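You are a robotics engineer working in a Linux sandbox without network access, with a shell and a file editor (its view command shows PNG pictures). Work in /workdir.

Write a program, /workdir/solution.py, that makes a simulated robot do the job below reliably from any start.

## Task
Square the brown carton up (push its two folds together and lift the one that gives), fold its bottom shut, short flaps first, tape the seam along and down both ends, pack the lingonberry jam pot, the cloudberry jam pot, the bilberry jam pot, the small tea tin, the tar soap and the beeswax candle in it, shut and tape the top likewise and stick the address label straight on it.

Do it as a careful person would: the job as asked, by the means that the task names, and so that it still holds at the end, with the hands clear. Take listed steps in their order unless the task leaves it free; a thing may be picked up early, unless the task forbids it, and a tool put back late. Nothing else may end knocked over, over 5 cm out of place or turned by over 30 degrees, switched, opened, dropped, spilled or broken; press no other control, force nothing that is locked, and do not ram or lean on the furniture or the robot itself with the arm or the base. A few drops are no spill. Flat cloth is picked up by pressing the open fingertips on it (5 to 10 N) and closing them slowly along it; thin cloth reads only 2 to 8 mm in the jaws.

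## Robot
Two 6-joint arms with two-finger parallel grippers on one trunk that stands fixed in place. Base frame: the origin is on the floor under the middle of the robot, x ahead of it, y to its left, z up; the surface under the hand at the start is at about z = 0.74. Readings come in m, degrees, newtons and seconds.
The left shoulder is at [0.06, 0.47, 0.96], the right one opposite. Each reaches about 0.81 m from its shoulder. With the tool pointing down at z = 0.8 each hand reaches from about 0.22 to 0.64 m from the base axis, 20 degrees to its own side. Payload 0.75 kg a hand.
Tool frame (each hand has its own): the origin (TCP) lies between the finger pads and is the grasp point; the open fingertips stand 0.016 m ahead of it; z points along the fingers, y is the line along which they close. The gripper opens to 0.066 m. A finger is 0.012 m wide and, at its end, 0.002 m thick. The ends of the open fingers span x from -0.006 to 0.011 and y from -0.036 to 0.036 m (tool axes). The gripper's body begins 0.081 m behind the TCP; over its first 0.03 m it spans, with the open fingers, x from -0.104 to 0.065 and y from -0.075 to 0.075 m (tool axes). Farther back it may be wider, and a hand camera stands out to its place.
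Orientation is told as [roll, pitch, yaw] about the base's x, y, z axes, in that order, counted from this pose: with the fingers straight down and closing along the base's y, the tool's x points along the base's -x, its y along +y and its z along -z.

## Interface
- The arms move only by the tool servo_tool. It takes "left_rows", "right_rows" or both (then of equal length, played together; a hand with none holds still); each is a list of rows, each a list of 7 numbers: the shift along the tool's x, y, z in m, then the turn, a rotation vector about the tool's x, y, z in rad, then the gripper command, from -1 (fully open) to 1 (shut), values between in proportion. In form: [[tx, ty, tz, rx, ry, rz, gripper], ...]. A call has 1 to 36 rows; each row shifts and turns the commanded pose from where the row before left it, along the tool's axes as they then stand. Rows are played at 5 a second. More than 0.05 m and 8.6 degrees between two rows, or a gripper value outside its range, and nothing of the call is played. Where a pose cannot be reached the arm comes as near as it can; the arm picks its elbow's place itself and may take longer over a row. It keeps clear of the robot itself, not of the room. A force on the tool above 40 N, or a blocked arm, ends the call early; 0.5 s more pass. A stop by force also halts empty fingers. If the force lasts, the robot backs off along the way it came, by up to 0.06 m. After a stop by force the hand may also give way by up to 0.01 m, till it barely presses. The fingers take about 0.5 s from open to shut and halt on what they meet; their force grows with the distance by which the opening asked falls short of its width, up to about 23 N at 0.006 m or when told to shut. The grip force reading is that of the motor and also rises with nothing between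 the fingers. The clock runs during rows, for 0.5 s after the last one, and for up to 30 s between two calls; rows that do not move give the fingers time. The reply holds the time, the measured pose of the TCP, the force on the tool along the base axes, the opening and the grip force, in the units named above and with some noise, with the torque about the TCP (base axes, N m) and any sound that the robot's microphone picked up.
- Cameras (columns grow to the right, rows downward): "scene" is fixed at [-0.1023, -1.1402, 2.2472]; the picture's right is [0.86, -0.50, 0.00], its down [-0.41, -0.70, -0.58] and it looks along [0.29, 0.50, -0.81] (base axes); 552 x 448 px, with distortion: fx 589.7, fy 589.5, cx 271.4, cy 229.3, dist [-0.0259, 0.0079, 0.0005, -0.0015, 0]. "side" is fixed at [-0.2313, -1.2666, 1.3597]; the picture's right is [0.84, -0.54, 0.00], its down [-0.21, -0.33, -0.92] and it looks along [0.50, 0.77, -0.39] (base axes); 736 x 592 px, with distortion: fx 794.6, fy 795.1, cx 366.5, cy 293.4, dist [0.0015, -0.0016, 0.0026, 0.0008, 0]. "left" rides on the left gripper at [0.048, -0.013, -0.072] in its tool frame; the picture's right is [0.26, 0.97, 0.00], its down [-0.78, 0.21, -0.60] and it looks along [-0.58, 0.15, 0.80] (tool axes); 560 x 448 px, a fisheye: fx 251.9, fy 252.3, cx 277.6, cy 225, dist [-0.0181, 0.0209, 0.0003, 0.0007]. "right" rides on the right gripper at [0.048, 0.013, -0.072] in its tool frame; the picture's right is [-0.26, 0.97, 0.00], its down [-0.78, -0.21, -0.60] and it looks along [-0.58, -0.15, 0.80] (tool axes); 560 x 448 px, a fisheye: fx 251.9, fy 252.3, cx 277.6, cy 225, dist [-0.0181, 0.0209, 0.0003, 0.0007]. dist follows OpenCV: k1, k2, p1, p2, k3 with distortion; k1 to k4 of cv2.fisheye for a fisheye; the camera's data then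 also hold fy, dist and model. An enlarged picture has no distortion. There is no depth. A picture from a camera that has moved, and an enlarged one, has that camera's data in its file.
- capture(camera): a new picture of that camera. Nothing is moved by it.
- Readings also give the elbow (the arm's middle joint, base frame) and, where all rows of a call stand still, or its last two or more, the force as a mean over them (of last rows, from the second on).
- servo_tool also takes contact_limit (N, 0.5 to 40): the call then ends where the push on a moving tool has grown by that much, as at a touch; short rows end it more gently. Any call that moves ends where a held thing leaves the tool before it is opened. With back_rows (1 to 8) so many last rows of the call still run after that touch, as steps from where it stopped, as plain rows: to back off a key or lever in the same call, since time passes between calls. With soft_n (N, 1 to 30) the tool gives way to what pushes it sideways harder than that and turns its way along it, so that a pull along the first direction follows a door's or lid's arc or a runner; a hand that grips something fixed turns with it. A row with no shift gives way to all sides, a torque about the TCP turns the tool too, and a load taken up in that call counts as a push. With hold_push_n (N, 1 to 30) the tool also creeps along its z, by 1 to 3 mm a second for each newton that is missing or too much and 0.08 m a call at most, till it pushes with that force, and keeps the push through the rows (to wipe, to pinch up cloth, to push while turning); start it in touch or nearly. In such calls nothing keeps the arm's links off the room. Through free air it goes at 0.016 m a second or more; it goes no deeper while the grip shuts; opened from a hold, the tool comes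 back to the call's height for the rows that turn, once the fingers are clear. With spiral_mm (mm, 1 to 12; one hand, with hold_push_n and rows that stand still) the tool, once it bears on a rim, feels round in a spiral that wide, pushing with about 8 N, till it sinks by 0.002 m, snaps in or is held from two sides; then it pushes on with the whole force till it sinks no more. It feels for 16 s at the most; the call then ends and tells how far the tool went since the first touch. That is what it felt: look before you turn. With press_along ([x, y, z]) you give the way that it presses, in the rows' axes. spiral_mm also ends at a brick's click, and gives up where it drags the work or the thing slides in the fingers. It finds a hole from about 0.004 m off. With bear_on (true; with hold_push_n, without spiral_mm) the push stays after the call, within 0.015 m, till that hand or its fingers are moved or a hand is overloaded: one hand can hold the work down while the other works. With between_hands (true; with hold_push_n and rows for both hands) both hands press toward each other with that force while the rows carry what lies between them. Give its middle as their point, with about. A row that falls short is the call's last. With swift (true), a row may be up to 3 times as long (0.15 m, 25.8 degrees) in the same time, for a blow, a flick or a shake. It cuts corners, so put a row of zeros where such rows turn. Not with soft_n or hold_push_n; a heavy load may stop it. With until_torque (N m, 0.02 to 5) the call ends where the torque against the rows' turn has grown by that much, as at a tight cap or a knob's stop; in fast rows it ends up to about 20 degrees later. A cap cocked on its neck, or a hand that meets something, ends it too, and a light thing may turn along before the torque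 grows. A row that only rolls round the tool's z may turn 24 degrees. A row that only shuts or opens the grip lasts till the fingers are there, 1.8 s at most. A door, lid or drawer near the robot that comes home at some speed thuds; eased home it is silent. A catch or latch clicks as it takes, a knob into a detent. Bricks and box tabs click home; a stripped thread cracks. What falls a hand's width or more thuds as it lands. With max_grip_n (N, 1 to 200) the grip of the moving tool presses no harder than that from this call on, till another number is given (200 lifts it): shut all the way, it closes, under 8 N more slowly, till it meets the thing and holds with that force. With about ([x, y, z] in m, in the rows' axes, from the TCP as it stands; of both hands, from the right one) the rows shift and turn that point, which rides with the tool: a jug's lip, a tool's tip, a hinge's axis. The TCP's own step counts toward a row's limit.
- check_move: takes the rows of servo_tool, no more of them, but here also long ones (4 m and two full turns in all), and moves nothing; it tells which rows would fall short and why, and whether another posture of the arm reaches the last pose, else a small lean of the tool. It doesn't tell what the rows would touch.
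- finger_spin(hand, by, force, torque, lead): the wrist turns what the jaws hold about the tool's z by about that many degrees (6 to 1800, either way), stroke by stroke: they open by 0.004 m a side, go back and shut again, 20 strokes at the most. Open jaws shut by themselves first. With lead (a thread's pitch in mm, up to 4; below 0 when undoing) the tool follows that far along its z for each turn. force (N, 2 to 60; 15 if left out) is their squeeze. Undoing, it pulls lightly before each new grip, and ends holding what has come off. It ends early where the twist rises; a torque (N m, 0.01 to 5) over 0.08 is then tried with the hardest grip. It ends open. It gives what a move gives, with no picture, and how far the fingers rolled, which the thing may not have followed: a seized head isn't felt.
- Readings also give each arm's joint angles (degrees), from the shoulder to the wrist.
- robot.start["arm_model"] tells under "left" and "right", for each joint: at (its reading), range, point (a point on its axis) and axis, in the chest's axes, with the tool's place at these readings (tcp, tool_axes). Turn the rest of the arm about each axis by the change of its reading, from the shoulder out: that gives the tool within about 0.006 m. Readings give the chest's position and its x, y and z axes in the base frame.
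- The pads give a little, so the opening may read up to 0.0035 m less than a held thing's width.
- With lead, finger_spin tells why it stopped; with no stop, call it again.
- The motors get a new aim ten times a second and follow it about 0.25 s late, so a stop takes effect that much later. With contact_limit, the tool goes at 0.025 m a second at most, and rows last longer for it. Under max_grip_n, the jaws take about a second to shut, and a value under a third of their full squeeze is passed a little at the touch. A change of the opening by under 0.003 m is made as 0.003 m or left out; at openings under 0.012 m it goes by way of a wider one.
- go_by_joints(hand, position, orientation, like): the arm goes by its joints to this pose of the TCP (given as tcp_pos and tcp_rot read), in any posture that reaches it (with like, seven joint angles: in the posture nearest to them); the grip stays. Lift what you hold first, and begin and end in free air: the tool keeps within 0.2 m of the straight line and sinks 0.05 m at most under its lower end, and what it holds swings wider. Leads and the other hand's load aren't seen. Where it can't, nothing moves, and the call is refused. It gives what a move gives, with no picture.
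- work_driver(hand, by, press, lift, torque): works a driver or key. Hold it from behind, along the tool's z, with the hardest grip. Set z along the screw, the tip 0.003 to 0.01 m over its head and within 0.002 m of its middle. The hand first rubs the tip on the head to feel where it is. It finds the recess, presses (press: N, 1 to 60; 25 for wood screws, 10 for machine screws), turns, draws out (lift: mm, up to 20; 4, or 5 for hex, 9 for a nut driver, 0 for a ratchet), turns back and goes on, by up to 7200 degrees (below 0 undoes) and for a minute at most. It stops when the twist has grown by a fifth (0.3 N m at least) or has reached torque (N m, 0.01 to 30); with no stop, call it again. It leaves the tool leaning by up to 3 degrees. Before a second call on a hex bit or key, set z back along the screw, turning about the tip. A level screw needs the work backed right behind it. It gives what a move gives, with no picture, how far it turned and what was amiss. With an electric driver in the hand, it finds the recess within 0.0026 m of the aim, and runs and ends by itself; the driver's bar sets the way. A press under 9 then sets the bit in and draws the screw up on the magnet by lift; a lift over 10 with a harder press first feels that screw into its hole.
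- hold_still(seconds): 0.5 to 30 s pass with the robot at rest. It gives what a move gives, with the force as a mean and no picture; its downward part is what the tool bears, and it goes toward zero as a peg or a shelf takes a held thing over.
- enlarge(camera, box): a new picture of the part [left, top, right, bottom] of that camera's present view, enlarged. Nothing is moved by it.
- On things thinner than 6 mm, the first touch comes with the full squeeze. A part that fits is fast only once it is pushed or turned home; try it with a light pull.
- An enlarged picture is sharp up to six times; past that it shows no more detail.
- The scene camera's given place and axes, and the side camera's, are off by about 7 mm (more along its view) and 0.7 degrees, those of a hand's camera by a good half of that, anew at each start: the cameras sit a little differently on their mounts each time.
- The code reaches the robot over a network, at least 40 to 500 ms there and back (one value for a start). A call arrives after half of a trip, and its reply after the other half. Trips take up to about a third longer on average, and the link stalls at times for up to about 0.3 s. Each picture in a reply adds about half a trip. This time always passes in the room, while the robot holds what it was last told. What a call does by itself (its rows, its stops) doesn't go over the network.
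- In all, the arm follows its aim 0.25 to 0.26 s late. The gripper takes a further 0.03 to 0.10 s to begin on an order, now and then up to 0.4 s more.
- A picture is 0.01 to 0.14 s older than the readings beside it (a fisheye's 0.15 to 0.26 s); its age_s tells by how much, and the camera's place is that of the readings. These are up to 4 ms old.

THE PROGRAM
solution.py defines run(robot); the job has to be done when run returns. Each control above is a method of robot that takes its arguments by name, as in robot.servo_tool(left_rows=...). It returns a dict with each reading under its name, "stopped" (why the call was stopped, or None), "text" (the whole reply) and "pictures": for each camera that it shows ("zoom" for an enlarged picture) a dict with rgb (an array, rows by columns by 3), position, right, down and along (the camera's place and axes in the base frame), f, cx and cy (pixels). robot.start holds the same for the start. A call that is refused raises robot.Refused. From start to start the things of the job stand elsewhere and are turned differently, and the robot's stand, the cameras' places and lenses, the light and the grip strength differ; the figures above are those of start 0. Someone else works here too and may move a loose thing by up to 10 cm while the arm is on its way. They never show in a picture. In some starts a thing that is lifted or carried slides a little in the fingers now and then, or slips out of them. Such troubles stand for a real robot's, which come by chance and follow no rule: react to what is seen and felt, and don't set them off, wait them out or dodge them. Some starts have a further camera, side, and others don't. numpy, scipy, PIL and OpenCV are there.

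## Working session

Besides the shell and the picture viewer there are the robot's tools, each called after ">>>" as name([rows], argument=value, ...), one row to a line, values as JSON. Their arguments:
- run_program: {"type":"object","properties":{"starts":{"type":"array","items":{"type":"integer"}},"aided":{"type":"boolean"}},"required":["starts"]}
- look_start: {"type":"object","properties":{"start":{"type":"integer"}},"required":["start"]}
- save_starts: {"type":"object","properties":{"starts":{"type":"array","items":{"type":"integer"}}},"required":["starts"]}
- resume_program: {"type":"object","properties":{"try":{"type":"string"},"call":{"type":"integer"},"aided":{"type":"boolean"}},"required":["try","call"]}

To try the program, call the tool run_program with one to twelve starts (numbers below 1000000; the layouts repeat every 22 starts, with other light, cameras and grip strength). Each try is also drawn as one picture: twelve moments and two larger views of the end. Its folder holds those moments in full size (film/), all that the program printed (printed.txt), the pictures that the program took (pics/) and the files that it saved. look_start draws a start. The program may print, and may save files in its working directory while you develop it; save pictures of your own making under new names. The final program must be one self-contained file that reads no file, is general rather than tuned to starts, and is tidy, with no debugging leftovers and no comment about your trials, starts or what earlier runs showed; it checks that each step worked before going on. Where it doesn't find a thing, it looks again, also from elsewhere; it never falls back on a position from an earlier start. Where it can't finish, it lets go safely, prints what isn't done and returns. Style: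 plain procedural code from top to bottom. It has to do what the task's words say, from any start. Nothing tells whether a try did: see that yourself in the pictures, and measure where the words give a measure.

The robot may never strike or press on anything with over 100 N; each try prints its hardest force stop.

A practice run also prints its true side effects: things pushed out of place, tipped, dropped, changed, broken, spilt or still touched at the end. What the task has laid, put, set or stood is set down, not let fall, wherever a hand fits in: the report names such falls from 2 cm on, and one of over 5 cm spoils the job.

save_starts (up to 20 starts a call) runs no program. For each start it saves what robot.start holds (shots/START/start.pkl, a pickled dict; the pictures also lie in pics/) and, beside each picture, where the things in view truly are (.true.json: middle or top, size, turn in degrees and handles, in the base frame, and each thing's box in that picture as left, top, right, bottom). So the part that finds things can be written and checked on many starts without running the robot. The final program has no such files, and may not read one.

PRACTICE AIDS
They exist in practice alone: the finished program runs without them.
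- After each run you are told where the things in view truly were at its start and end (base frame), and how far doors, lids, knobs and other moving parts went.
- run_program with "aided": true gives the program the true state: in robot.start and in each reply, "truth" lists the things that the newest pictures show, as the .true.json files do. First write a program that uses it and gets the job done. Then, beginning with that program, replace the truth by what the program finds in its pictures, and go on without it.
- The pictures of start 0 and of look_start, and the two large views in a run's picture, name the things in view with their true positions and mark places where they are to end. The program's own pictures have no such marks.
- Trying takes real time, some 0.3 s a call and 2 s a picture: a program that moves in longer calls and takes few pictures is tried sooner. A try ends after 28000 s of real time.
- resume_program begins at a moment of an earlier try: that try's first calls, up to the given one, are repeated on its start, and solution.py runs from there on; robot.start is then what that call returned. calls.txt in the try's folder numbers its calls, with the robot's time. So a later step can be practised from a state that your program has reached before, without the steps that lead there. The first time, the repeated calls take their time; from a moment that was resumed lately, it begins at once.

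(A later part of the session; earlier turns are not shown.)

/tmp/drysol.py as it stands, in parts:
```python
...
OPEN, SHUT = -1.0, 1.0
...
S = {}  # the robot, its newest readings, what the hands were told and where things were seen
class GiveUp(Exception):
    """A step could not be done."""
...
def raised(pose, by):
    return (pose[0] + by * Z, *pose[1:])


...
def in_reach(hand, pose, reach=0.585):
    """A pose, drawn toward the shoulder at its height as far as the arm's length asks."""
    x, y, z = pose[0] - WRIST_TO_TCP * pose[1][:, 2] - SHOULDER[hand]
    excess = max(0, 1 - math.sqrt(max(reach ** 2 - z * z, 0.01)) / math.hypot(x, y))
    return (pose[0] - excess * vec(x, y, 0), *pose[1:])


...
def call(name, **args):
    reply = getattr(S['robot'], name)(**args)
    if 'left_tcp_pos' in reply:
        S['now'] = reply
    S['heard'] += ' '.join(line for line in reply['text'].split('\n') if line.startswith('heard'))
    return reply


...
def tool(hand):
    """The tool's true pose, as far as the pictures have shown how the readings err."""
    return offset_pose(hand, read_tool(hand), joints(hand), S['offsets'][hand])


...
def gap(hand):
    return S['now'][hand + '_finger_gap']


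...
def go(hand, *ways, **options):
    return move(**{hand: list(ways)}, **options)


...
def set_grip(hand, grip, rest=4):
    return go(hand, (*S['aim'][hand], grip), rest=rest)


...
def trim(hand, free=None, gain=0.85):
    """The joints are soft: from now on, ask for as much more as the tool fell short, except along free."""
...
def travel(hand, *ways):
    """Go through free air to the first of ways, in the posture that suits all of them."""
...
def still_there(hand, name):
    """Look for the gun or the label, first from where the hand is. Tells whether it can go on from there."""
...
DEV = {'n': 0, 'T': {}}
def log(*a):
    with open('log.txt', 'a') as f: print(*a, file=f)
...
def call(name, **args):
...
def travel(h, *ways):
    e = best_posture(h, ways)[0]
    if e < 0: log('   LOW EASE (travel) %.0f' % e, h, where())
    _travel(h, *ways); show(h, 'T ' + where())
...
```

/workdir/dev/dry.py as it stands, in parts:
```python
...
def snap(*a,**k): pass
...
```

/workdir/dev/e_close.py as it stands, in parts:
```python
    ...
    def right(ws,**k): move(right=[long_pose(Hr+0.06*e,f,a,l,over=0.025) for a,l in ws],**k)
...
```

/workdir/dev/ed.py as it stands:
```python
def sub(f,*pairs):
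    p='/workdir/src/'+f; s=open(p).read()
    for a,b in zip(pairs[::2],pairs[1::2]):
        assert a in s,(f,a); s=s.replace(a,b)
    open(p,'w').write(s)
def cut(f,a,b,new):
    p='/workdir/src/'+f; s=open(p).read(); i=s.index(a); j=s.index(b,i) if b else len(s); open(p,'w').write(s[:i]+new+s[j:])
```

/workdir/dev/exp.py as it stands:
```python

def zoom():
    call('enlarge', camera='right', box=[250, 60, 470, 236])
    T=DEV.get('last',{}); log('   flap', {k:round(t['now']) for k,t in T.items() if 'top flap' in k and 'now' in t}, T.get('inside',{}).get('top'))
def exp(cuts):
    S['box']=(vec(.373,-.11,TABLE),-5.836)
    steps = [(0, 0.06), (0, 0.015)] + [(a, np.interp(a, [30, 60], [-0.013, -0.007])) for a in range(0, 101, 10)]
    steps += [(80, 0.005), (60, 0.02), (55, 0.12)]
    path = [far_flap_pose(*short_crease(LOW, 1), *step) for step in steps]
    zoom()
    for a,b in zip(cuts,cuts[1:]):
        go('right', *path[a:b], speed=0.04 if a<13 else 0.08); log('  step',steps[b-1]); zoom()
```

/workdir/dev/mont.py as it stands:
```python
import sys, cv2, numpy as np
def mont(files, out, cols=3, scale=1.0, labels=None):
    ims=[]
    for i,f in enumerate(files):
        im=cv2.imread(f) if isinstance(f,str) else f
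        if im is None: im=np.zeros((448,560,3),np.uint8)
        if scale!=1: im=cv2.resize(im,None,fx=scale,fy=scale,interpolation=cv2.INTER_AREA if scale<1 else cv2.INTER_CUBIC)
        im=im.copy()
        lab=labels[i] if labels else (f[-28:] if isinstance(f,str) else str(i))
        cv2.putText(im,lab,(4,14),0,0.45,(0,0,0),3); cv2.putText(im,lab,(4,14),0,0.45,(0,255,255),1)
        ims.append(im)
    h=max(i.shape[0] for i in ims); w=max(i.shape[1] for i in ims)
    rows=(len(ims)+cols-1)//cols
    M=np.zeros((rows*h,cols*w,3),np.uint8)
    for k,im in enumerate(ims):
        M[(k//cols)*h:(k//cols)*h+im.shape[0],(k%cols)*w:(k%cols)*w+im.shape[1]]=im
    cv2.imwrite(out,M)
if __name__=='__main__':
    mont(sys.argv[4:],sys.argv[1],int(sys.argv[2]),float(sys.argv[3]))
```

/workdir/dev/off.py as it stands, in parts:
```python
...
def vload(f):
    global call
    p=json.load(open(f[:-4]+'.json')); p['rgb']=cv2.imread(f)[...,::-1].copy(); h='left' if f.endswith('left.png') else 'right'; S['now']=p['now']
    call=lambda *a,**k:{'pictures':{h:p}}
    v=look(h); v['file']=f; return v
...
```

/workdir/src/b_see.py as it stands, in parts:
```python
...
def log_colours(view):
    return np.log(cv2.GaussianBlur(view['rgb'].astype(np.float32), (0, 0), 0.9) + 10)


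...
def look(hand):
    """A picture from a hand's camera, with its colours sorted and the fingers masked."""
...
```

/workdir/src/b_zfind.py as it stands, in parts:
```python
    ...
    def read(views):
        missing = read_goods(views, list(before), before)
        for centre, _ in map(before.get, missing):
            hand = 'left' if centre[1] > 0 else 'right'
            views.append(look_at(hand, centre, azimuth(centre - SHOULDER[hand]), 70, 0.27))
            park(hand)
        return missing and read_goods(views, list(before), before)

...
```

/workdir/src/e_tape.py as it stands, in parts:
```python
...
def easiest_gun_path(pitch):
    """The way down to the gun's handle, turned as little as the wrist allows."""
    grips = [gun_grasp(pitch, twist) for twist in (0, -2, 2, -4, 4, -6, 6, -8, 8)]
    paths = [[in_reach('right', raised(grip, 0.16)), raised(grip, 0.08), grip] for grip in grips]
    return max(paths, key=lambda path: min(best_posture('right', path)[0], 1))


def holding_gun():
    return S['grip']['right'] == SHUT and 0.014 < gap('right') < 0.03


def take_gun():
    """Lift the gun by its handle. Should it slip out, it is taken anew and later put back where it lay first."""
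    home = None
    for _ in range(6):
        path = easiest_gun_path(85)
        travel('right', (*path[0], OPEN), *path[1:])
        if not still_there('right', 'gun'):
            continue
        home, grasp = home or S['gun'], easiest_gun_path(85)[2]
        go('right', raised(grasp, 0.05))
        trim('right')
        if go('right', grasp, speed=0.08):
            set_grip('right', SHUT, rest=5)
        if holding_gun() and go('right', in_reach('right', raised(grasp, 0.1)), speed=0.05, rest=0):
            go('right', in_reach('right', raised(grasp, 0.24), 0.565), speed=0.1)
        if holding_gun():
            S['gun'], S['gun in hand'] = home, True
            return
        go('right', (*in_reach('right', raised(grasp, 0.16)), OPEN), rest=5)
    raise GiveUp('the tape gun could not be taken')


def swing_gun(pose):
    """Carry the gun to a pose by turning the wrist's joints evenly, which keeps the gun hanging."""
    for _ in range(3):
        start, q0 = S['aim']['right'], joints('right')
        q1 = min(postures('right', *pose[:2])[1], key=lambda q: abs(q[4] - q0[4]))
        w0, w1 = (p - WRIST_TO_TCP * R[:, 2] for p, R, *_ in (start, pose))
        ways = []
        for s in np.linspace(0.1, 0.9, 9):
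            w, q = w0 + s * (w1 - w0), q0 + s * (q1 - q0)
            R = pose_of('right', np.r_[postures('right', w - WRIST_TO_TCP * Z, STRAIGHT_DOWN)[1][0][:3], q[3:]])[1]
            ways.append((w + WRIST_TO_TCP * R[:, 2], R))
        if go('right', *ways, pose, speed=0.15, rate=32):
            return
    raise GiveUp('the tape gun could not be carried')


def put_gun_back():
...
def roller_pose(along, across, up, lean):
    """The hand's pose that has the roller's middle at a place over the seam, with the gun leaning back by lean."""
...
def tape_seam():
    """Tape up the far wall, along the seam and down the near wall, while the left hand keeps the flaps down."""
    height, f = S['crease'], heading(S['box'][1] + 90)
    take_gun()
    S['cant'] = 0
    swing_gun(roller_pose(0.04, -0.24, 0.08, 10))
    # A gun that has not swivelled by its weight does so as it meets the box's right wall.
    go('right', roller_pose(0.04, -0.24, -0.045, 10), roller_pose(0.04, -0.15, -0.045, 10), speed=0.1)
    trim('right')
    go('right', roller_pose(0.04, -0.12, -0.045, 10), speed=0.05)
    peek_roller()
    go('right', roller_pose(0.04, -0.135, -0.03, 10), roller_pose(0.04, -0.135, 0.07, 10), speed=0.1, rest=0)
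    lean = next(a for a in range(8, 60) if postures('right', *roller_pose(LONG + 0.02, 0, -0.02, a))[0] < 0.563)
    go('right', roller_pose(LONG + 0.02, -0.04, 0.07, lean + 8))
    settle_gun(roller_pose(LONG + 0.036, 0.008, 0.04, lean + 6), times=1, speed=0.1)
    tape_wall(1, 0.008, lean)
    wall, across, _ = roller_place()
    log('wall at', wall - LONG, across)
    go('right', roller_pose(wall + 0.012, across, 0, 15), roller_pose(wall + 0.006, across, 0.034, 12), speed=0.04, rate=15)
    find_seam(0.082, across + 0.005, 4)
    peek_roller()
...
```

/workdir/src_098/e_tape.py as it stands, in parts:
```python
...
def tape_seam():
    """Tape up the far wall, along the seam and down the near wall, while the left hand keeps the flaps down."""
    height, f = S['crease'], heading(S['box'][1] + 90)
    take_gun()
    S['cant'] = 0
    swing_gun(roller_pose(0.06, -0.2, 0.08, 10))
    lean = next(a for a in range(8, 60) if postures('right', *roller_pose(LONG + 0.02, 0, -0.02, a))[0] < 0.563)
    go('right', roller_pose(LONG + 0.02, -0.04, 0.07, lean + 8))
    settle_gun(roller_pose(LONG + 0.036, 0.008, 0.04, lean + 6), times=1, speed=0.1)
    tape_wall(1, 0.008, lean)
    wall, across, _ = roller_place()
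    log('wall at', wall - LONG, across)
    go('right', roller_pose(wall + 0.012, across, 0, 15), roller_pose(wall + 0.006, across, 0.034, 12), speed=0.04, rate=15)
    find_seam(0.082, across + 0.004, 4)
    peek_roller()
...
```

```bash
cd /workdir && awk '/==== +tape_seam 729/,0' runs/101_start90/log.txt | grep -v "^ *@" | sed -e 's/ b \[[^]]*\]//' -e 's/  */ /g' | cut -c1-190 | head -24; echo; for r in 102_start90 102_start99; do grep -B5 "left the tool" runs/$r/log.txt | tail -6 | sed -e 's/ b \[[^]]*\]//' -e 's/  */ /g' | cut -c1-170; done; grep -l "gun in hand" /dev/null; ls runs/101_start90/film
```

```text
==== tape_seam 729 t1519 01:08:28
[730] t1524 T take_gun:1915 r p [ 0.362 -0.63 0.916] e [-5 3 -5] [0 1 0] F [-6 4 -1] gap 66 j [-30 1 118 4 58 129]
 gun [ 0.426 -0.608 16.848] 0.74
 ERR still_there gun ? cpu 0
[732] t1527 take_gun:1919 r p [ 0.379 -0.639 0.809] e [-1 1 -2] [0 0 0] F [ 2 -2 4] gap 66 j [-30 17 121 5 38 125]
[733] t1529 take_gun:1921 r p [ 0.378 -0.641 0.763] e [-1 -1 2] [0 0 0] F [ 2 -1 4] gap 66 j [-30 24 122 7 30 123]
[734] t1531 take_gun:1922 r p [ 0.378 -0.641 0.762] e [-1 -1 1] [0 0 0] F [ 4 -1 8] gap 22 j [-31 24 122 7 30 122]
[735] t1534 take_gun:1923 r p [ 0.371 -0.636 0.845] e [ -8 4 -16] [1 2 0] F [ 1 0 -12] gap 22 j [-30 12 119 5 47 125]
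[736] t1536 take_gun:1924 r p [ 0.374 -0.637 0.982] e [ -5 3 -19] [1 2 0] F [ 2 0 -10] gap 22 j [-30 0 106 4 73 128]
[738] t1546 swing_gun:1943 r p [ 0.374 -0.355 1.113] e [ 3 -7 -11] [-1 2 -1] F [10 -1 -2] gap 22 j [ -8 -16 111 51 81 -106]
[739] t1549 tape_seam:2113 r p [ 0.431 -0.197 1.098] e [ -1 -3 -15] [-1 2 0] F [-10 -5 -7] gap 22 j [ 21 -3 101 49 54 -94]
[740] t1551 settle_gun:1977 r p [ 0.458 -0.152 1.069] e [ -2 -4 -15] [-1 2 0] F [-9 -4 -5] gap 22 j [ 25 7 94 49 50 -91]
[741] t1553 settle_gun:1977 r p [ 0.479 -0.149 1.026] e [-3 1 -2] [0 0 0] F [-11 -4 -5] gap 22 j [ 23 14 94 55 51 -97]
[742] t1554 settle_gun:1977 r p [ 0.482 -0.149 1.028] e [0 1 1] [0 0 0] F [-8 -3 -4] gap 22 j [ 23 14 93 55 51 -96]
 ROLLER true [141. 121. -0.] lean 8 tilt 125 yaw 6 read [143. 10. -15.] box [ 0.336 -0.118 0.74 ] -6.0
[744] t1556 press_on_wall:1997 r p [ 0.476 -0.149 1.024] e [ 7 0 -4] [ 0 1 -1] F [14 5 -2] gap 22 j [ 24 13 95 56 50 -97]
[745] t1557 press_on_wall:1997 r p [ 0.471 -0.149 1.024] e [ 6 -1 -3] [0 0 0] F [14 4 -4] gap 22 j [ 24 12 96 56 50 -97]
[746] t1558 press_on_wall:1997 r p [ 0.465 -0.148 1.023] e [ 6 0 -4] [-1 0 0] F [13 6 -6] gap 22 j [ 24 12 97 55 50 -97]
[747] t1560 press_on_wall:1997 r p [ 0.46 -0.149 1.025] e [ 5 -1 -2] [0 0 0] F [14 6 -4] gap 22 j [ 25 10 98 55 49 -97]
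[748] t1561 press_on_wall:1997 r p [ 0.456 -0.148 1.027] e [ 6 -1 -1] [0 0 0] F [13 6 -5] gap 22 j [ 25 10 99 56 49 -97]
[749] t1562 press_on_wall:1997 r p [ 0.45 -0.146 1.027] e [6 0 0] [0 0 0] F [14 6 -4] gap 22 j [ 26 9 100 56 48 -97]
[750] t1563 press_on_wall:1997 r p [ 0.446 -0.147 1.027] e [ 6 -1 -1] [0 0 0] F [13 6 -3] gap 22 j [ 26 8 101 56 48 -97]
[751] t1565 press_on_wall:1997 r p [ 0.44 -0.146 1.029] e [ 6 -1 1] [0 0 0] F [13 5 -3] gap 22 j [ 26 7 102 56 47 -97]
[752] t1566 press_on_wall:1997 r p [ 0.435 -0.146 1.028] e [ 6 -1 0] [0 0 0] F [13 7 -5] gap 22 j [ 26 7 103 57 47 -97]

[339] t704 take_gun:1932 r p [ 0.366 -0.632 0.761] e [-1 1 0] [0 0 0] F [ 0 -1 4] gap 66 j [-30 23 125 7 28 125]
[340] t707 take_gun:1933 r p [ 0.367 -0.632 0.761] e [0 1 0] [0 0 0] F [ 3 -2 5] gap 22 j [-30 23 125 7 27 125]
[341] t710 take_gun:1934 r p [ 0.361 -0.628 0.846] e [ -6 5 -15] [1 2 0] F [ 0 0 -11] gap 22 j [-30 10 122 5 46 128]
[342] t712 take_gun:1935 r p [ 0.366 -0.631 0.984] e [ -1 2 -17] [1 2 0] F [ 2 0 -10] gap 22 j [-30 -2 108 4 72 130]
[344] t723 swing_gun:1954 r p [ 0.34 -0.42 1.185] e [ 6 -4 -12] [ 0 3 -1] F [ 2 0 -9] gap 22 j [ -24 -19 101 52 100 -102]
[345] !! ['heard: thud', 'stopped in row 13 (right hand): the held thing left the tool; the commanded pose is now the measured one']
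[717] t1401 take_gun:1932 r p [ 0.447 -0.524 0.76 ] e [-3 1 -1] [0 0 0] F [1 1 4] gap 66 j [ -7 27 116 -2 31 -168]
[718] t1404 take_gun:1933 r p [ 0.446 -0.525 0.758] e [-3 0 -3] [0 0 0] F [0 0 5] gap 22 j [ -7 27 116 -2 30 -168]
[719] t1406 take_gun:1934 r p [ 0.44 -0.525 0.845] e [-10 0 -16] [0 2 0] F [ 1 -1 -10] gap 22 j [ -7 15 114 -2 47 -168]
[720] t1409 take_gun:1935 r p [ 0.446 -0.525 0.981] e [ -3 -1 -20] [0 3 0] F [ 3 -1 -11] gap 22 j [ -7 5 99 -2 72 -169]
[721] t1414 swing_gun:1954 r p [ 0.396 -0.376 1.111] e [ 3 -4 -13] [-1 2 0] F [10 -1 -2] gap 22 j [ -11 -10 106 52 85 -105]
[722] !! ['heard: thud', 'stopped in row 5 (right hand): the held thing left the tool; the commanded pose is now the measured one']
00_0s.png
01_76s.png
02_113s.png
03_185s.png
04_288s.png
05_403s.png
06_629s.png
07_820s.png
08_1010s.png
09_1250s.png
10_1462s.png
11_1764s.png
```

```bash
cd /workdir && cat >> dev/exp.py <<'EOF'
def shot(tag):
    call('capture', camera='right'); snap(tool('right')[0]-0.05*Z,0.4,('scene',)); t=DEV['last'].get('red tape gun')
    log('  SHOT',tag, t and (t['tilt'],t['centre'],t['handles']), tool('right')[0].round(3), gap('right'), S['now']['right_gripper_force'])
def exp2():
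    shot('as is')
    for n in (19,16,13,10):
        go('right', S['aim']['right'], rest=6, max_grip_n=n); shot(n)
    go('right', S['aim']['right'], rest=4, max_grip_n=200); shot('full')
EOF
python3 dev/mk.py 'exp2()' 101_start90 736; grep -n "max_grip" src/*.py | cut -c1-170
```

```text
/workdir/runs/101_start90 729 736
```

>>> resume_program(try="101_start90", call=736, aided=true)

```text
start 90: the program ran to its end; ended at 1553 s after 17 calls; force stops 1, the hardest at 40 N; side effects: parcel label is still touched; parcel back top is still touched; parcel gun is still touched; parcel front top is still touched; picture: runs/104_start90/film.png
truly, at the start (base frame, m): brown carton middle [0.341, -0.328, 0.742], turned -5.0 degrees; lingonberry jam pot middle [0.535, -0.13, 0.771], turned -99.0 degrees; brown carton inside top [0.337, -0.37, 0.818], turned -5.0 degrees; cloudberry jam pot middle [0.344, -0.113, 0.771], turned -146.0 degrees; bilberry jam pot middle [0.382, -0.026, 0.771], turned -110.0 degrees; small tea tin middle [0.3, 0.042, 0.774], turned 50.0 degrees; tar soap middle [0.398, 0.157, 0.753], turned 53.0 degrees; beeswax candle middle [0.415, 0.076, 0.769], turned -7.0 degrees; address label middle [0.51, -0.022, 0.815], turned -89.0 degrees; label feeder middle [0.536, -0.021, 0.777], turned -89.0 degrees; brown carton left bottom flap middle [0.304, -0.408, 0.748], turned to 0.0 degrees (shut 90.0, open 0.0); brown carton front bottom flap middle [0.334, -0.414, 0.742], turned to 0.0 degrees (shut 90.0, open 0.0); brown carton left top flap middle [0.317, -0.243, 0.748], turned to 0.0 degrees (shut 90.0, open 0.0); brown carton front top flap middle [0.348, -0.242, 0.742], turned to 0.0 degrees (shut 90.0, open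 0.0); brown carton back bottom flap middle [0.483, -0.426, 0.751], turned to 0.0 degrees (shut 90.0, open 0.0); brown carton left wall middle [0.311, -0.325, 0.748], turned to 2.0 degrees (shut 90.0, open 0.0)
truly, at the end (base frame, m): brown carton middle [0.34, -0.041, 0.79], turned -6.0 degrees; lingonberry jam pot middle [0.395, -0.16, 0.779], turned 54.0 degrees; brown carton inside top [0.332, -0.118, 0.748], turned -6.0 degrees; cloudberry jam pot middle [0.256, -0.143, 0.779], turned 41.0 degrees; bilberry jam pot middle [0.406, -0.094, 0.779], turned -88.0 degrees; small tea tin middle [0.265, -0.073, 0.781], turned 115.0 degrees; tar soap middle [0.338, -0.087, 0.756], turned 83.0 degrees; beeswax candle middle [0.331, -0.154, 0.772], turned -73.0 degrees; address label middle [0.153, -0.052, 0.832], turned -98.0 degrees; brown carton left top flap middle [0.267, -0.11, 0.834], turned to 90.0 degrees (shut 90.0, open 0.0); brown carton back top flap middle [0.335, -0.157, 0.838], turned to 90.3 degrees (shut 90.0, open 0.0); brown carton left wall middle [0.229, -0.107, 0.79], turned to 87.5 degrees (shut 90.0, open 0.0); brown carton front top flap middle [0.336, -0.079, 0.838], turned to 89.5 degrees (shut 90.0, open 0.0); brown carton left bottom flap middle [0.267, -0.11, 0.745], turned to 89.7 degrees (shut 90.0, open 0.0); brown carton back wall middle [0.331, -0.195, 0.79], turned to 92.5 degrees (shut 90.0, open 0.0); red tape gun middle [0.386, -0.616, 0.9], turned 21.0 degrees
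truly, parts that move: brown carton left bottom flap turns from 90 (shut) to 0 (open) degrees: 0 at the start, -0.6 to 108.8 on the way, 89.7 at the end; brown carton front bottom flap turns from 90 (shut) to 0 (open) degrees: 0 at the start, -0.6 to 90.3 on the way, 90 at the end; brown carton left top flap turns from 90 (shut) to 0 (open) degrees: 0 at the start, 0 to 106.7 on the way, 90 at the end; brown carton front top flap turns from 90 (shut) to 0 (open) degrees: 0 at the start, -7.8 to 90.3 on the way, 89.5 at the end; brown carton back bottom flap turns from 90 (shut) to 0 (open) degrees: 0 at the start, -6.9 to 90.3 on the way, 90 at the end; brown carton left wall turns from 90 (shut) to 0 (open) degrees: 2 at the start, 2 to 134 on the way, 87.5 at the end; brown carton right bottom flap turns from 90 (shut) to 0 (open) degrees: -0 at the start, -0.1 to 113 on the way, 89.7 at the end; brown carton back wall turns from 90 (shut) to 0 (open) degrees: 178 at the start, 46 to 178 on the way, 92.5 at the end
```

```bash
cd /workdir; grep SHOT runs/104_start90/log.txt | cut -c1-200; ls runs/104_start90/*right.png; python3 dev/mont.py /tmp/m.png 3 0.7 runs/104_start90/p*right.png
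```

```text
  SHOT as is (64, [0.4, -0.609, 0.9], [[0.366, -0.64, 0.983]]) [ 0.374 -0.637  0.982] 0.0216 33.1
  SHOT 19 (64, [0.4, -0.611, 0.903], [[0.366, -0.641, 0.986]]) [ 0.374 -0.638  0.984] 0.0219 20.2
  SHOT 16 (67, [0.397, -0.612, 0.902], [[0.367, -0.641, 0.988]]) [ 0.374 -0.639  0.986] 0.0219 16.8
  SHOT 13 (74, [0.388, -0.615, 0.9], [[0.369, -0.641, 0.989]]) [ 0.375 -0.639  0.987] 0.0219 13.3
  SHOT 10 (76, [0.386, -0.616, 0.899], [[0.37, -0.641, 0.99]]) [ 0.375 -0.639  0.987] 0.0219 10.1
  SHOT full (76, [0.386, -0.616, 0.9], [[0.37, -0.641, 0.99]]) [ 0.375 -0.639  0.987] 0.0216 32.5
runs/104_start90/p737_exp2_right.png
runs/104_start90/p740_exp2_right.png
runs/104_start90/p743_exp2_right.png
runs/104_start90/p746_exp2_right.png
runs/104_start90/p749_exp2_right.png
runs/104_start90/p752_exp2_right.png
```

View /tmp/m.png

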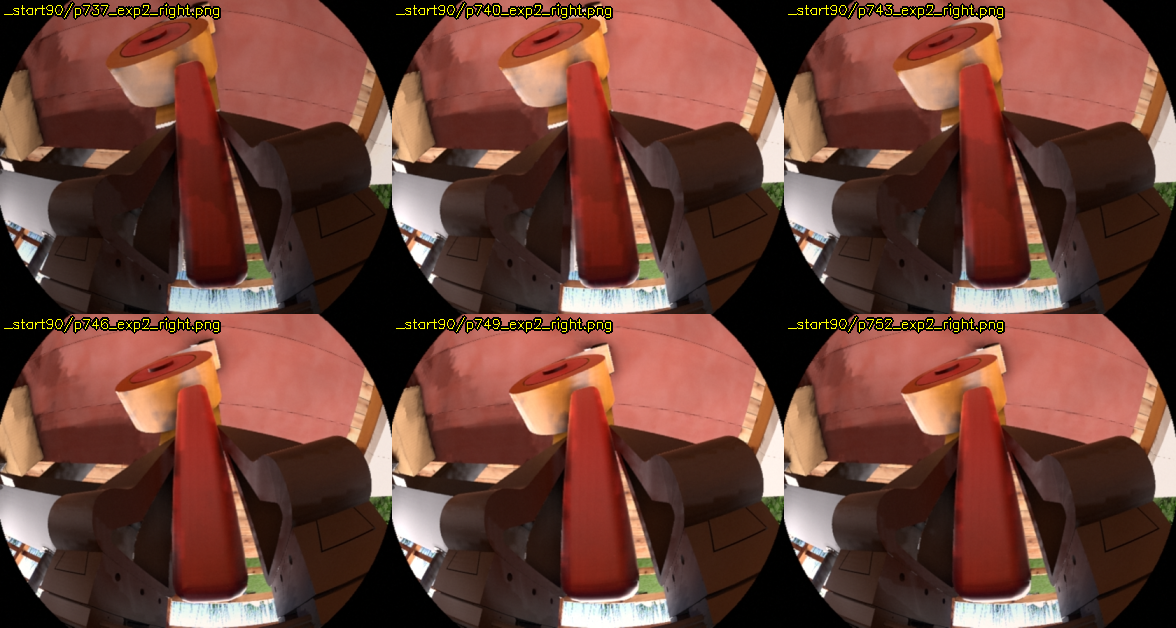

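```bash
cd /workdir && cat > /tmp/e.py <<'EOF'
exec(open('/workdir/dev/ed.py').read())
cut('src/e_tape.py', "    swing_gun(roller_pose(0.04, -0.24, 0.08, 10))\n", "    lean = next(", "    swing_gun(roller_pose(0.06, -0.2, 0.08, 10))\n")
EOF
cat dev/ed.py; python3 /tmp/e.py; grep -n "def tape_seam" -A10 src/e_tape.py; grep -n "def still_there" -B1 -A22 src/b_zfind.py; grep -n "def in_sight" -B1 -A12 src/b_see.py; grep -n "def look(" -A25 src/b_see.py; sed -n 1,50p src/b_see.py
```

```text
def sub(f,*pairs):
    p='/workdir/src/'+f; s=open(p).read()
    for a,b in zip(pairs[::2],pairs[1::2]):
        assert a in s,(f,a); s=s.replace(a,b)
    open(p,'w').write(s)
def cut(f,a,b,new):
    p='/workdir/src/'+f; s=open(p).read(); i=s.index(a); j=s.index(b,i) if b else len(s); open(p,'w').write(s[:i]+new+s[j:])
220:def tape_seam():
221-    """Tape up the far wall, along the seam and down the near wall, while the left hand keeps the flaps down."""
222-    height, f = S['crease'], heading(S['box'][1] + 90)
223-    take_gun()
224-    S['cant'] = 0
225-    swing_gun(roller_pose(0.04, -0.24, 0.08, 10))
226-    # A gun that has not swivelled by its weight does so as it meets the box's right wall.
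227-    go('right', roller_pose(0.04, -0.24, -0.045, 10), roller_pose(0.04, -0.15, -0.045, 10), speed=0.1)
228-    trim('right')
229-    go('right', roller_pose(0.04, -0.12, -0.045, 10), speed=0.05)
230-    peek_roller()
282-
283:def still_there(hand, name):
284-    """Look for the gun or the label, first from where the hand is. Tells whether it can go on from there."""
285-    before, start, views = S[name], S['aim'][hand], [look(hand)]
286-    state, support = locate(views, name, before, 0.015, 5)
287-    log('  ', name, state, round(support, 2))
288-    S[name] = place_of(state) if support > 0.7 else find_near(hand, name, before, before[0] + 0.03 * Z, views)
289-    return S['aim'][hand] is start and np.linalg.norm(S[name][0] - before[0]) < 0.02 and abs(S[name][1] - before[1]) < 6
290-
291-
292-def scan_angle(views, name, state, index, angles):
293-    """The state with that angle at index whose edges the pictures bear out best."""
294-    states = (np.r_[state[:index], angle, state[index + 1:]] for angle in angles)
295-    return max(states, key=lambda s: evidence(views, name, s))
296-
297-
298-def find_tube():
299-    """Look into the lying carton's end, for its place and the angle of its side walls."""
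300-    (O, az), views = S['carton'], []
301-    for aside, ahead, radius in ((125, 0.05, 0.08), (70, 0.05, 0.08), (125, -0.1, 0.25), (90, 0.15, 0.25)):
302-        views.append(look_at('right', O + ahead * heading(az) + 0.02 * Z, az + aside, 55, 0.35))
303-        found = [locate(views[-2:], 'carton', (O, az), radius, 15, [angle]) for angle in (4, 13, 30, 50, 70, 90, 110)]
304-        state = max(found, key=lambda f: f[1])[0]
305-        state = scan_angle(views, 'carton', state, 3, np.arange(max(3, state[3] - 20), state[3] + 20, 2))
71-
72:def in_sight(view, colour):
73-    """A colour's rating where neither the fingers nor the picture's rim are in the way."""
74-    return view[colour] * view['free'] / 255
75-
76-
77-def learn_casts(views):
78-    """Take each camera's colour cast from how it shows the table."""
79-    spots = grid(np.arange(0.33, 0.62, 0.01), np.arange(-0.75, 0.15, 0.01), [TABLE])
80-    for hand in HANDS:
81-        samples = [pixels(log_colours(view), project(view, spots))[pixels(view['free'], project(view, spots)) > 0.9]
82-                   for view in views if view['hand'] == hand]
83-        r, g, b = np.concatenate(samples).T
84-        reddish = (r - g > 0.25) & (g - b < 0.45 * (r - g))
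91:def look(hand):
92-    """A picture from a hand's camera, with its colours sorted and the fingers masked."""
93-    picture = call('capture', camera=hand)['pictures'][hand]
94-    eye, axes = np.array(picture['position'], float), np.array([picture[k] for k in ('right', 'down', 'along')], float).T
95-    view = dict(picture, hand=hand, q=joints(hand), read=(eye, axes), eye=eye, axes=axes, effects=offset_effects(hand, joints(hand), eye))
96-    rows, columns = np.indices(picture['rgb'].shape[:2])
97-    free = ((np.hypot(columns - view['cx'], rows - view['cy']) < 1.1 * view['f']) & (rows < 405)).astype(np.uint8)
98-    p, R = read_tool(hand)
99-    for side in (-1, 1):
100-        corners = project(view, p + ((FINGER + gap(hand) / 2 * Y) * (1, side, 1)) @ R.T)
101-        cv2.fillConvexPoly(free, cv2.convexHull(corners.astype(np.int32)), 0)
102-    view['free'] = cv2.erode(free, np.ones((13, 13)), borderValue=0).astype(np.float32)
103-    sort_colours(view)
104-    place_camera(view, S['offsets'][hand])
105-    return view
106-
107-
108-# ---------------------------------------------------------------- shapes
109-# A thing's state is its x, y and azimuth, and for the carton also the angles of its walls and flaps.
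110-
111-def arc(centre, radius, first, last, count):
112-    angles = np.radians(np.linspace(first, last, count))
113-    return centre + radius * np.c_[np.cos(angles), np.sin(angles), 0 * angles]
114-
115-
116-def cuboid_faces(centre, az, length, width, height):
# ---------------------------------------------------------------- pictures

COLOURS = {  # ranges of log(red / green), log(green / blue) and log brightness
    'table': ((0.38, 0.8), (-0.08, 0.23), (2.9, 5.2)), 'card': ((0.08, 0.4), (0.17, 0.47), (3.6, 5.6)),
    'brown': ((0.3, 0.8), (0.3, 1.2), (2.9, 5.2)), 'white': ((-0.12, 0.12), (-0.12, 0.12), (4.9, 6)),
    'yellow': ((0, 0.4), (0.55, 1.3), (4.45, 5.6)), 'orange': ((0.33, 0.7), (0.55, 2), (4.1, 5.4)),
    'red': ((0.85, 2), (-0.5, 0.35), (3.2, 5.2)), 'purple': ((0.25, 0.9), (-1, -0.15), (2.9, 5)),
    'green': ((-1, 0), (0.17, 0.7), (2.9, 5.2)), 'shaded table': ((0.66, 1.2), (0.15, 0.48), (2.5, 3.85))}
TABLE_TONE = vec(0.54, 0.075, 4.98)  # the table's two colour ratios and its log red, as COLOURS expects them
ARM_SPREAD = np.r_[0.9, 0.6, 0.6, 2.6, 2.2, 2.1, [0.015] * 3, [0.0035] * 3, [0.006] * 3]  # joints, foot, camera mount
PICTURE_SPREAD = np.r_[[0.0015] * 3, [0.005] * 3]
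FINGER = np.array([(0.01, 0, 0.016), (-0.005, 0, 0.016), (-0.026, 0, -0.066), (0.017, 0.048, -0.04), (0.01, 0.05, -0.066)])


def offset_effects(hand, q, point):
    """How a point of the hand's camera shifts and turns with each of the arm's offsets."""
    moved = [offset_pose(hand, (point, np.eye(3)), q, change) for change in 0.01 * np.eye(9)]
    return np.c_[np.array([np.r_[p - point, rotvec_of(R)] for p, R in moved]).T * 100, np.kron(np.eye(2), pose_of(hand, q)[1])]


def first_doubt():
    """The covariance of both arms' offsets before any picture: they cancel for a lowered tool ahead of its shoulder."""
    sureness = []
    for hand in HANDS:
        point = SHOULDER[hand] + vec(0.34, 0, -0.11)
        effects = offset_effects(hand, postures(hand, point, STRAIGHT_DOWN)[1][0], point)[:3] * (np.arange(15) < 9) / 0.002
        sureness.append(np.diag(ARM_SPREAD ** -2) + effects.T @ effects)
    return np.linalg.inv(block_diag(*sureness))


def place_camera(view, offsets, own=np.zeros(6)):
    eye, axes = offset_pose(view['hand'], view['read'], view['q'], offsets)
    error = view['effects'][:, 9:] @ offsets[9:] + own
    view['eye'], view['axes'] = eye + error[:3], spin(error[3:]) @ axes


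def project(view, points):
    d = (points - view['eye']) @ view['axes']
    r = np.hypot(d[..., 0], d[..., 1]) + 1e-9
    angle = np.arctan2(r, d[..., 2])
    radius = angle * np.polyval([*view['dist'][::-1], 1], np.minimum(angle ** 2, 2))
    return d[..., :2] * (radius / r)[..., None] * (view['f'], view['fy']) + (view['cx'], view['cy'])


def pixels(image, uv):
    """An image's values at an array of places. Ratings are stored as bytes and read from 0 to 1."""
    places = uv.reshape(-1, 2).astype(np.float32)
    rows = np.resize(places, (len(places) // 512 + 1, 512, 2))
    values = cv2.remap(image, rows, None, cv2.INTER_LINEAR).reshape(-1, *image.shape[2:])
    return values[:len(places)].reshape(uv.shape[:-1] + image.shape[2:]) / np.float32(255 if image.dtype == np.uint8 else 1)Traceback (most recent call last):
  File "/tmp/e.py", line 2, in <module>
    cut('src/e_tape.py', "    swing_gun(roller_pose(0.04, -0.24, 0.08, 10))\n", "    lean = next(", "    swing_gun(roller_pose(0.06, -0.2, 0.08, 10))\n")
    ~~~^^^^^^^^^^^^^^^^^^^^^^^^^^^^^^^^^^^^^^^^^^^^^^^^^^^^^^^^^^^^^^^^^^^^^^^^^^^^^^^^^^^^^^^^^^^^^^^^^^^^^^^^^^^^^^^^^^^^^^^^^^^^^^^^^^^^^^^^^^^^^^^^^^
  File "<string>", line 7, in cut
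FileNotFoundError: [Errno 2] No such file or directory: '/workdir/src/src/e_tape.py'
```

```bash
cd /workdir && sed -i "s#cut('src/e_tape.py'#cut('e_tape.py'#" /tmp/e.py && python3 /tmp/e.py && cat >> dev/exp.py <<'EOF'
def exp3():
    S['gun in hand']=True; S['cant']=0
    swing_gun(roller_pose(0.06, -0.2, 0.08, 10)); shot('swung')
    put_gun_back(); shot('put back')
    take_gun(); shot('taken')
    swing_gun(roller_pose(0.06, -0.2, 0.08, 10)); shot('swung')
EOF
AHEAD=0 python3 dev/mk.py 'exp3()' 101_start90 736; grep -n "def find_near" -A20 src/b_zfind.py; grep -n "'gun'" src/b_see.py src/b_zfind.py | cut -c1-220
```

```text
/workdir/runs/101_start90 729 736
266:def find_near(hand, name, place, middle, views):
267-    """Make a thing out round its last place in these views, else with more of them from above."""
268-    for az, pitch in ((0, 90), (60, 65), (-60, 65), (None, None)):
269-        state, support = locate(views, name, place, 0.13, 35) if views else (None, 0)
270-        log('  ', name, state, round(support, 2))
271-        if support > 0.6:
272-            return place_of(state)
273-        if az is not None:
274-            views.append(look_at(hand, middle - 0.02 * X, az, pitch, 0.29))
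275-    raise GiveUp(f'lost sight of the {name}')
276-
277-
278-def find_carton():
279-    O, az = S['carton']
280-    S['carton'] = find_near('right', 'flat', (O, az), O + 0.075 * heading(az), [])
281-
282-
283-def still_there(hand, name):
284-    """Look for the gun or the label, first from where the hand is. Tells whether it can go on from there."""
285-    before, start, views = S[name], S['aim'][hand], [look(hand)]
286-    state, support = locate(views, name, before, 0.015, 5)
src/b_see.py:158:    if name == 'gun':
src/b_zfind.py:8:    'flat': (0.005, 'card', range(-150, 30, 5)), 'gun': (0.05, 'orange', range(-180, 180, 6)),
src/b_zfind.py:40:    for name in ('flat', 'gun', 'label', 'beeswax candle'):
src/b_zfind.py:198:    missing = [name for name in ('flat', 'gun', 'label', 'sheet') if name not in states]
src/b_zfind.py:201:    S.update({name: place_of(states[name]) for name in ('gun', 'label', 'sheet')})
src/b_zfind.py:206:    S.update({name: found[name] for name in ('gun', 'label', 'sheet')}, carton=found['flat'], goods={name: found[name] for name in S['goods']})
```

>>> resume_program(try="101_start90", call=736, aided=true)

```text
start 90: the program ran to its end; ended at 1596 s after 27 calls; force stops 0; side effects: parcel label is still touched; parcel back top is still touched; parcel gun is still touched; parcel front top is still touched; picture: runs/105_start90/film.png
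truly, at the start (base frame, m): brown carton middle [0.341, -0.328, 0.742], turned -5.0 degrees; lingonberry jam pot middle [0.535, -0.13, 0.771], turned -99.0 degrees; brown carton inside top [0.337, -0.37, 0.818], turned -5.0 degrees; cloudberry jam pot middle [0.344, -0.113, 0.771], turned -146.0 degrees; bilberry jam pot middle [0.382, -0.026, 0.771], turned -110.0 degrees; small tea tin middle [0.3, 0.042, 0.774], turned 50.0 degrees; tar soap middle [0.398, 0.157, 0.753], turned 53.0 degrees; beeswax candle middle [0.415, 0.076, 0.769], turned -7.0 degrees; address label middle [0.51, -0.022, 0.815], turned -89.0 degrees; label feeder middle [0.536, -0.021, 0.777], turned -89.0 degrees; brown carton left bottom flap middle [0.304, -0.408, 0.748], turned to 0.0 degrees (shut 90.0, open 0.0); brown carton front bottom flap middle [0.334, -0.414, 0.742], turned to 0.0 degrees (shut 90.0, open 0.0); brown carton left top flap middle [0.317, -0.243, 0.748], turned to 0.0 degrees (shut 90.0, open 0.0); brown carton front top flap middle [0.348, -0.242, 0.742], turned to 0.0 degrees (shut 90.0, open 0.0); brown carton back bottom flap middle [0.483, -0.426, 0.751], turned to 0.0 degrees (shut 90.0, open 0.0); brown carton left wall middle [0.311, -0.325, 0.748], turned to 2.0 degrees (shut 90.0, open 0.0)
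truly, at the end (base frame, m): brown carton middle [0.34, -0.042, 0.79], turned -6.0 degrees; address label middle [0.153, -0.052, 0.832], turned -98.0 degrees; brown carton left top flap middle [0.267, -0.11, 0.834], turned to 90.0 degrees (shut 90.0, open 0.0); brown carton back top flap middle [0.335, -0.157, 0.838], turned to 90.3 degrees (shut 90.0, open 0.0); brown carton left wall middle [0.229, -0.108, 0.79], turned to 87.5 degrees (shut 90.0, open 0.0); brown carton front top flap middle [0.336, -0.08, 0.838], turned to 89.6 degrees (shut 90.0, open 0.0); red tape gun middle [0.397, -0.374, 1.058], turned -22.0 degrees; brown carton back wall middle [0.331, -0.195, 0.79], turned to 92.5 degrees (shut 90.0, open 0.0); brown carton back bottom flap middle [0.335, -0.157, 0.742], turned to 90.0 degrees (shut 90.0, open 0.0); brown carton right top flap middle [0.404, -0.127, 0.834], turned to 90.0 degrees (shut 90.0, open 0.0); brown carton right wall middle [0.442, -0.129, 0.79], turned to 87.5 degrees (shut 90.0, open 0.0); label feeder middle [0.536, -0.021, 0.777], turned -89.0 degrees; carton leaflet middle [0.719, -0.353, 0.873], turned -94.0 degrees
truly, parts that move: brown carton left bottom flap turns from 90 (shut) to 0 (open) degrees: 0 at the start, 0 to 0 on the way, 0 at the end; brown carton front bottom flap turns from 90 (shut) to 0 (open) degrees: 0 at the start, 0 to 0 on the way, 0 at the end; brown carton left top flap turns from 90 (shut) to 0 (open) degrees: 0 at the start, 0 to 90 on the way, 90 at the end; brown carton front top flap turns from 90 (shut) to 0 (open) degrees: 0 at the start, 0 to 89.6 on the way, 89.6 at the end; brown carton back bottom flap turns from 90 (shut) to 0 (open) degrees: 0 at the start, 0 to 90 on the way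, 90 at the end; brown carton left wall turns from 90 (shut) to 0 (open) degrees: 2 at the start, 2 to 87.5 on the way, 87.5 at the end; brown carton back top flap turns from 90 (shut) to 0 (open) degrees: 90.3 at the start, 90.3 to 90.3 on the way, 90.3 at the end; brown carton back wall turns from 90 (shut) to 0 (open) degrees: 92.5 at the start, 92.5 to 92.5 on the way, 92.5 at the end
```

```bash
cd /workdir && grep -v "^ *@" runs/105_start90/log.txt | sed -e 's/ b \[[^]]*\]//' -e 's/  */ /g' -e 's/ j \[.*//' | cut -c1-170; python3 dev/mont.py /tmp/m.png 3 0.6 runs/105_start90/p*right.png
```

```text
==== exp3() 736 t1536 03:36:45
[738] t1546 swing_gun:1954 r p [ 0.374 -0.354 1.122] e [ 3 -6 -2] [-2 0 -1] F [ 6 -2 -3] gap 22
 SHOT swung (116, [0.407, -0.313, 1.049], [[0.37, -0.352, 1.127]]) [ 0.374 -0.354 1.122] 0.0216 32.8
[742] t1558 swing_gun:1954 r p [ 0.367 -0.634 0.992] e [ 1 -1 11] [-1 -1 0] F [-4 3 -5] gap 22
[743] t1561 put_gun_back:1962 r p [ 0.377 -0.642 0.861] e [ 11 -10 20] [-1 -2 0] F [1 0 4] gap 22
[744] t1563 put_gun_back:1964 r p [ 0.371 -0.636 0.79 ] e [ 4 -3 19] [ 0 0 -1] F [ 1 -2 3] gap 22
[745] t1566 put_gun_back:1965 r p [ 0.371 -0.635 0.789] e [ 5 -2 18] [ 0 -1 0] F [ 2 -1 2] gap 66
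[746] t1568 lift_off:1420 r p [ 0.362 -0.629 0.927] e [-4 4 6] [1 1 0] F [ 0 -1 -6] gap 66
 SHOT put back (0, [0.448, -0.603, 0.769], [[0.362, -0.645, 0.769]]) [ 0.362 -0.629 0.927] 0.0659 0.1
[749] t1570 T take_gun:1926 r p [ 0.363 -0.63 0.916] e [-4 3 -5] [1 1 0] F [-8 4 -2] gap 66
 gun [ 0.449 -0.602 15.925] 0.75
 ERR still_there gun +1,+1,-0.1 cpu 0
[751] t1572 T take_gun:1926 r p [ 0.397 -0.632 0.915] e [-5 2 -6] [1 1 0] F [-7 4 -1] gap 66
 gun [ 0.448 -0.602 15.954] 0.7
 ERR still_there gun +0,+1,-0.0 cpu 0
[753] t1574 take_gun:1930 r p [ 0.399 -0.635 0.813] e [-2 -1 2] [0 0 0] F [ 2 -2 6] gap 66
[754] t1576 take_gun:1932 r p [ 0.399 -0.632 0.757] e [-2 1 -4] [0 0 0] F [-4 1 3] gap 66
[755] t1578 take_gun:1933 r p [ 0.399 -0.632 0.756] e [-2 1 -5] [0 1 0] F [-5 2 4] gap 20
[756] t1581 take_gun:1934 r p [ 0.394 -0.627 0.842] e [ -7 6 -19] [1 2 0] F [ 1 -1 -11] gap 19
[757] t1584 take_gun:1935 r p [ 0.4 -0.63 0.979] e [ -2 4 -22] [2 2 1] F [ 2 -1 -10] gap 19
 SHOT taken (32, [0.447, -0.597, 0.965], [[0.377, -0.636, 1.015]]) [ 0.4 -0.63 0.979] 0.0194 33.4
[761] t1595 swing_gun:1954 r p [ 0.376 -0.351 1.11 ] e [ 5 -3 -14] [-1 2 -1] F [ 9 -1 -2] gap 19
 SHOT swung (87, [0.397, -0.374, 1.058], [[0.367, -0.369, 1.147]]) [ 0.376 -0.351 1.11 ] 0.0194 33.0
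==== end 763 t1595 03:39:43
```

View /tmp/m.png

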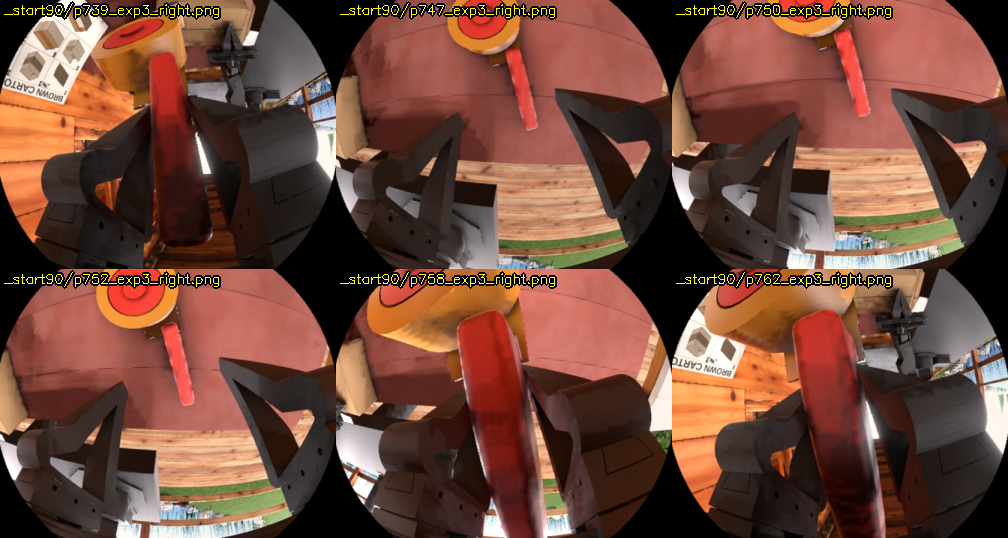

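```bash
cd /workdir && sed -n 52,70p src/b_see.py; cat > /tmp/e.py <<'EOF'
exec(open('/workdir/dev/ed.py').read())
cut('e_tape.py', "def take_gun():", "def swing_gun", '''def gun_has_slid():
    """A handle that has slid through the fingers looks narrower to the hand's camera. The gun then hangs askew."""
    view = look('right')
    red, green, _ = np.moveaxis(log_colours(view)[120:200, 200:420], 2, 0)
    log('   handle', np.median((red - green > 0.8).sum(axis=1)) / view['f'])
    return np.median((red - green > 0.8).sum(axis=1)) < 0.26 * view['f']


def take_gun():
    """Bring the gun beside the box. Should it slip, it is taken anew, and later put back where it lay first."""
    home = None
    for attempt in range(7):
        path = easiest_gun_path(85)
        travel('right', (*path[0], OPEN), *path[1:])
        if not still_there('right', 'gun'):
            continue
        home, grasp = home or S['gun'], easiest_gun_path(85)[2]
        go('right', raised(grasp, 0.05))
        trim('right')
        if go('right', grasp, speed=0.08):
            set_grip('right', SHUT, rest=5)
        if holding_gun() and go('right', in_reach('right', raised(grasp, 0.1)), speed=0.05, rest=0):
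            go('right', in_reach('right', raised(grasp, 0.24), 0.565), speed=0.1)
        if not holding_gun():
            go('right', (*in_reach('right', raised(grasp, 0.16)), OPEN), rest=5)
            continue
        S['gun'], S['cant'] = home, 0
        swing_gun(roller_pose(0.06, -0.2, 0.08, 10))
        S['gun in hand'] = holding_gun()
        if S['gun in hand']:
            if attempt > 2 or not gun_has_slid():
                return
            put_gun_back()
    raise GiveUp('the tape gun could not be taken')


''')
sub('e_tape.py', """    take_gun()
    S['cant'] = 0
    swing_gun(roller_pose(0.06, -0.2, 0.08, 10))
""", "    take_gun()\n")
EOF
python3 /tmp/e.py; cat > /tmp/t.py <<'EOF'
exec(open('/workdir/dev/off.py').read())
import glob
for f in sorted(glob.glob('/workdir/runs/10[45]_start90/p*right.png')):
    v=vload(f); r,g,_=np.moveaxis(log_colours(v)[120:200,200:420],2,0)
    print(f[-32:],[round(np.median((r-g>t).sum(axis=1))/v['f'],2) for t in (0.7,0.8,0.9,1.0)], np.percentile((r-g)[:,80:100],[10,50,90]).round(2))
EOF
head -30 dev/off.py | cut -c1-200; python3 /tmp/t.py
```

```text
def log_colours(view):
    return np.log(cv2.GaussianBlur(view['rgb'].astype(np.float32), (0, 0), 0.9) + 10)


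def sort_colours(view):
    """Rate each pixel for each colour, after taking out the camera's cast."""
    (r, g, b), tone, rated = cv2.split(log_colours(view)), S['tone'][view['hand']], {}
    cast = TABLE_TONE - tone
    tint = np.dstack([r - g + cast[0] / tone[0] * (r - g), g - b + cast[1] / tone[0] * (r - g), (r + g + b) / 3 + 0.7 * cast[2]])
    view['tint'] = tint = tint.astype(np.float32)
    for name, ranges in COLOURS.items():
        low, high = np.float32(ranges).T
        rated[name] = np.clip(np.minimum(tint - low, high - tint).min(axis=2) / 0.08 + 0.5, 0, 1)
    thing, lit = 1 - rated['table'], 1 - rated.pop('shaded table')
    rated.update(carton=np.maximum(rated['card'], 0.6 * rated['brown']), can=thing * lit * (1 - rated['card']), red=lit * rated['red'],
                 dark=np.clip((4 - tint[..., 2]) / 0.6, 0, 1) * thing)
    view.update({name: np.uint8(255 * rating + 0.5) for name, rating in rated.items()})

# offline harness: real perception code on saved pictures
exec(open('/workdir/dev/src.py').read()); sys.path.insert(0,'/workdir/dev'); from mont import mont
import json,pickle,os,time
def fresh(): S.clear(); S.update(offsets={h:np.zeros(15) for h in HANDS},doubt=first_doubt(),heard='',tone=dict.fromkeys(HANDS,TABLE_TONE))
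def vload(f):
    global call
    p=json.load(open(f[:-4]+'.json')); p['rgb']=cv2.imread(f)[...,::-1].copy(); h='left' if f.endswith('left.png') else 'right'; S['now']=p['now']
    call=lambda *a,**k:{'pictures':{h:p}}
    v=look(h); v['file']=f; return v
def num(f): return int(os.path.basename(f).split('_')[0][1:])
def truth_near(f,span=6):
    T={}
    for g in sorted(glob.glob(os.path.dirname(f)+'/p[0-9]*.json'),key=num):
        if ('survey' in f and 'survey' in g) or ('survey' not in f and num(f)<=num(g)<=num(f)+span):
            for t in json.load(open(g))['truth'] or []: T.setdefault(t['name'].replace('brown carton ',''),t)
    return T
def draw(v,states,k=2):
    im=cv2.resize(v['rgb'][...,::-1],None,fx=k,fy=k,interpolation=cv2.INTER_CUBIC); fr=cv2.resize(v['free'],None,fx=k,fy=k); im[fr<.5]=im[fr<.5]*0.6
    for n,s in states.items():
        m=match(v,n,s,1.5)
        for (u,w),g,r in zip(m['uv'],m['weight'],m['rim']): cv2.circle(im,(int((u+.5)*k),int((w+.5)*k)),2 if r else 1,(255,255,0) if g>.4 else (255,0,255),-1)
    return im
def pics(run,stage,h='[lr]*t'): return sorted(glob.glob(f'/workdir/runs/{run}/p*_{stage}_{h}.png'),key=num)
def log(*a): print(*a)
def true_states(T):
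    o={}
    for n,t in T.items():
        k={'red tape gun':'gun','address label':'label','brown carton':'carton'}.get(n,n)
        if k in GOODS or k in('gun','label','carton'): o[k]=vec(*t['centre'][:2],t['yaw']+90*(k=='label'))
    return oTraceback (most recent call last):
  File "/tmp/t.py", line 4, in <module>
    v=vload(f); r,g,_=np.moveaxis(log_colours(v)[120:200,200:420],2,0)
  File "<string>", line 9, in vload
  File "<string>", line 428, in look
  File "<string>", line 384, in sort_colours
KeyError: 'tone'
```

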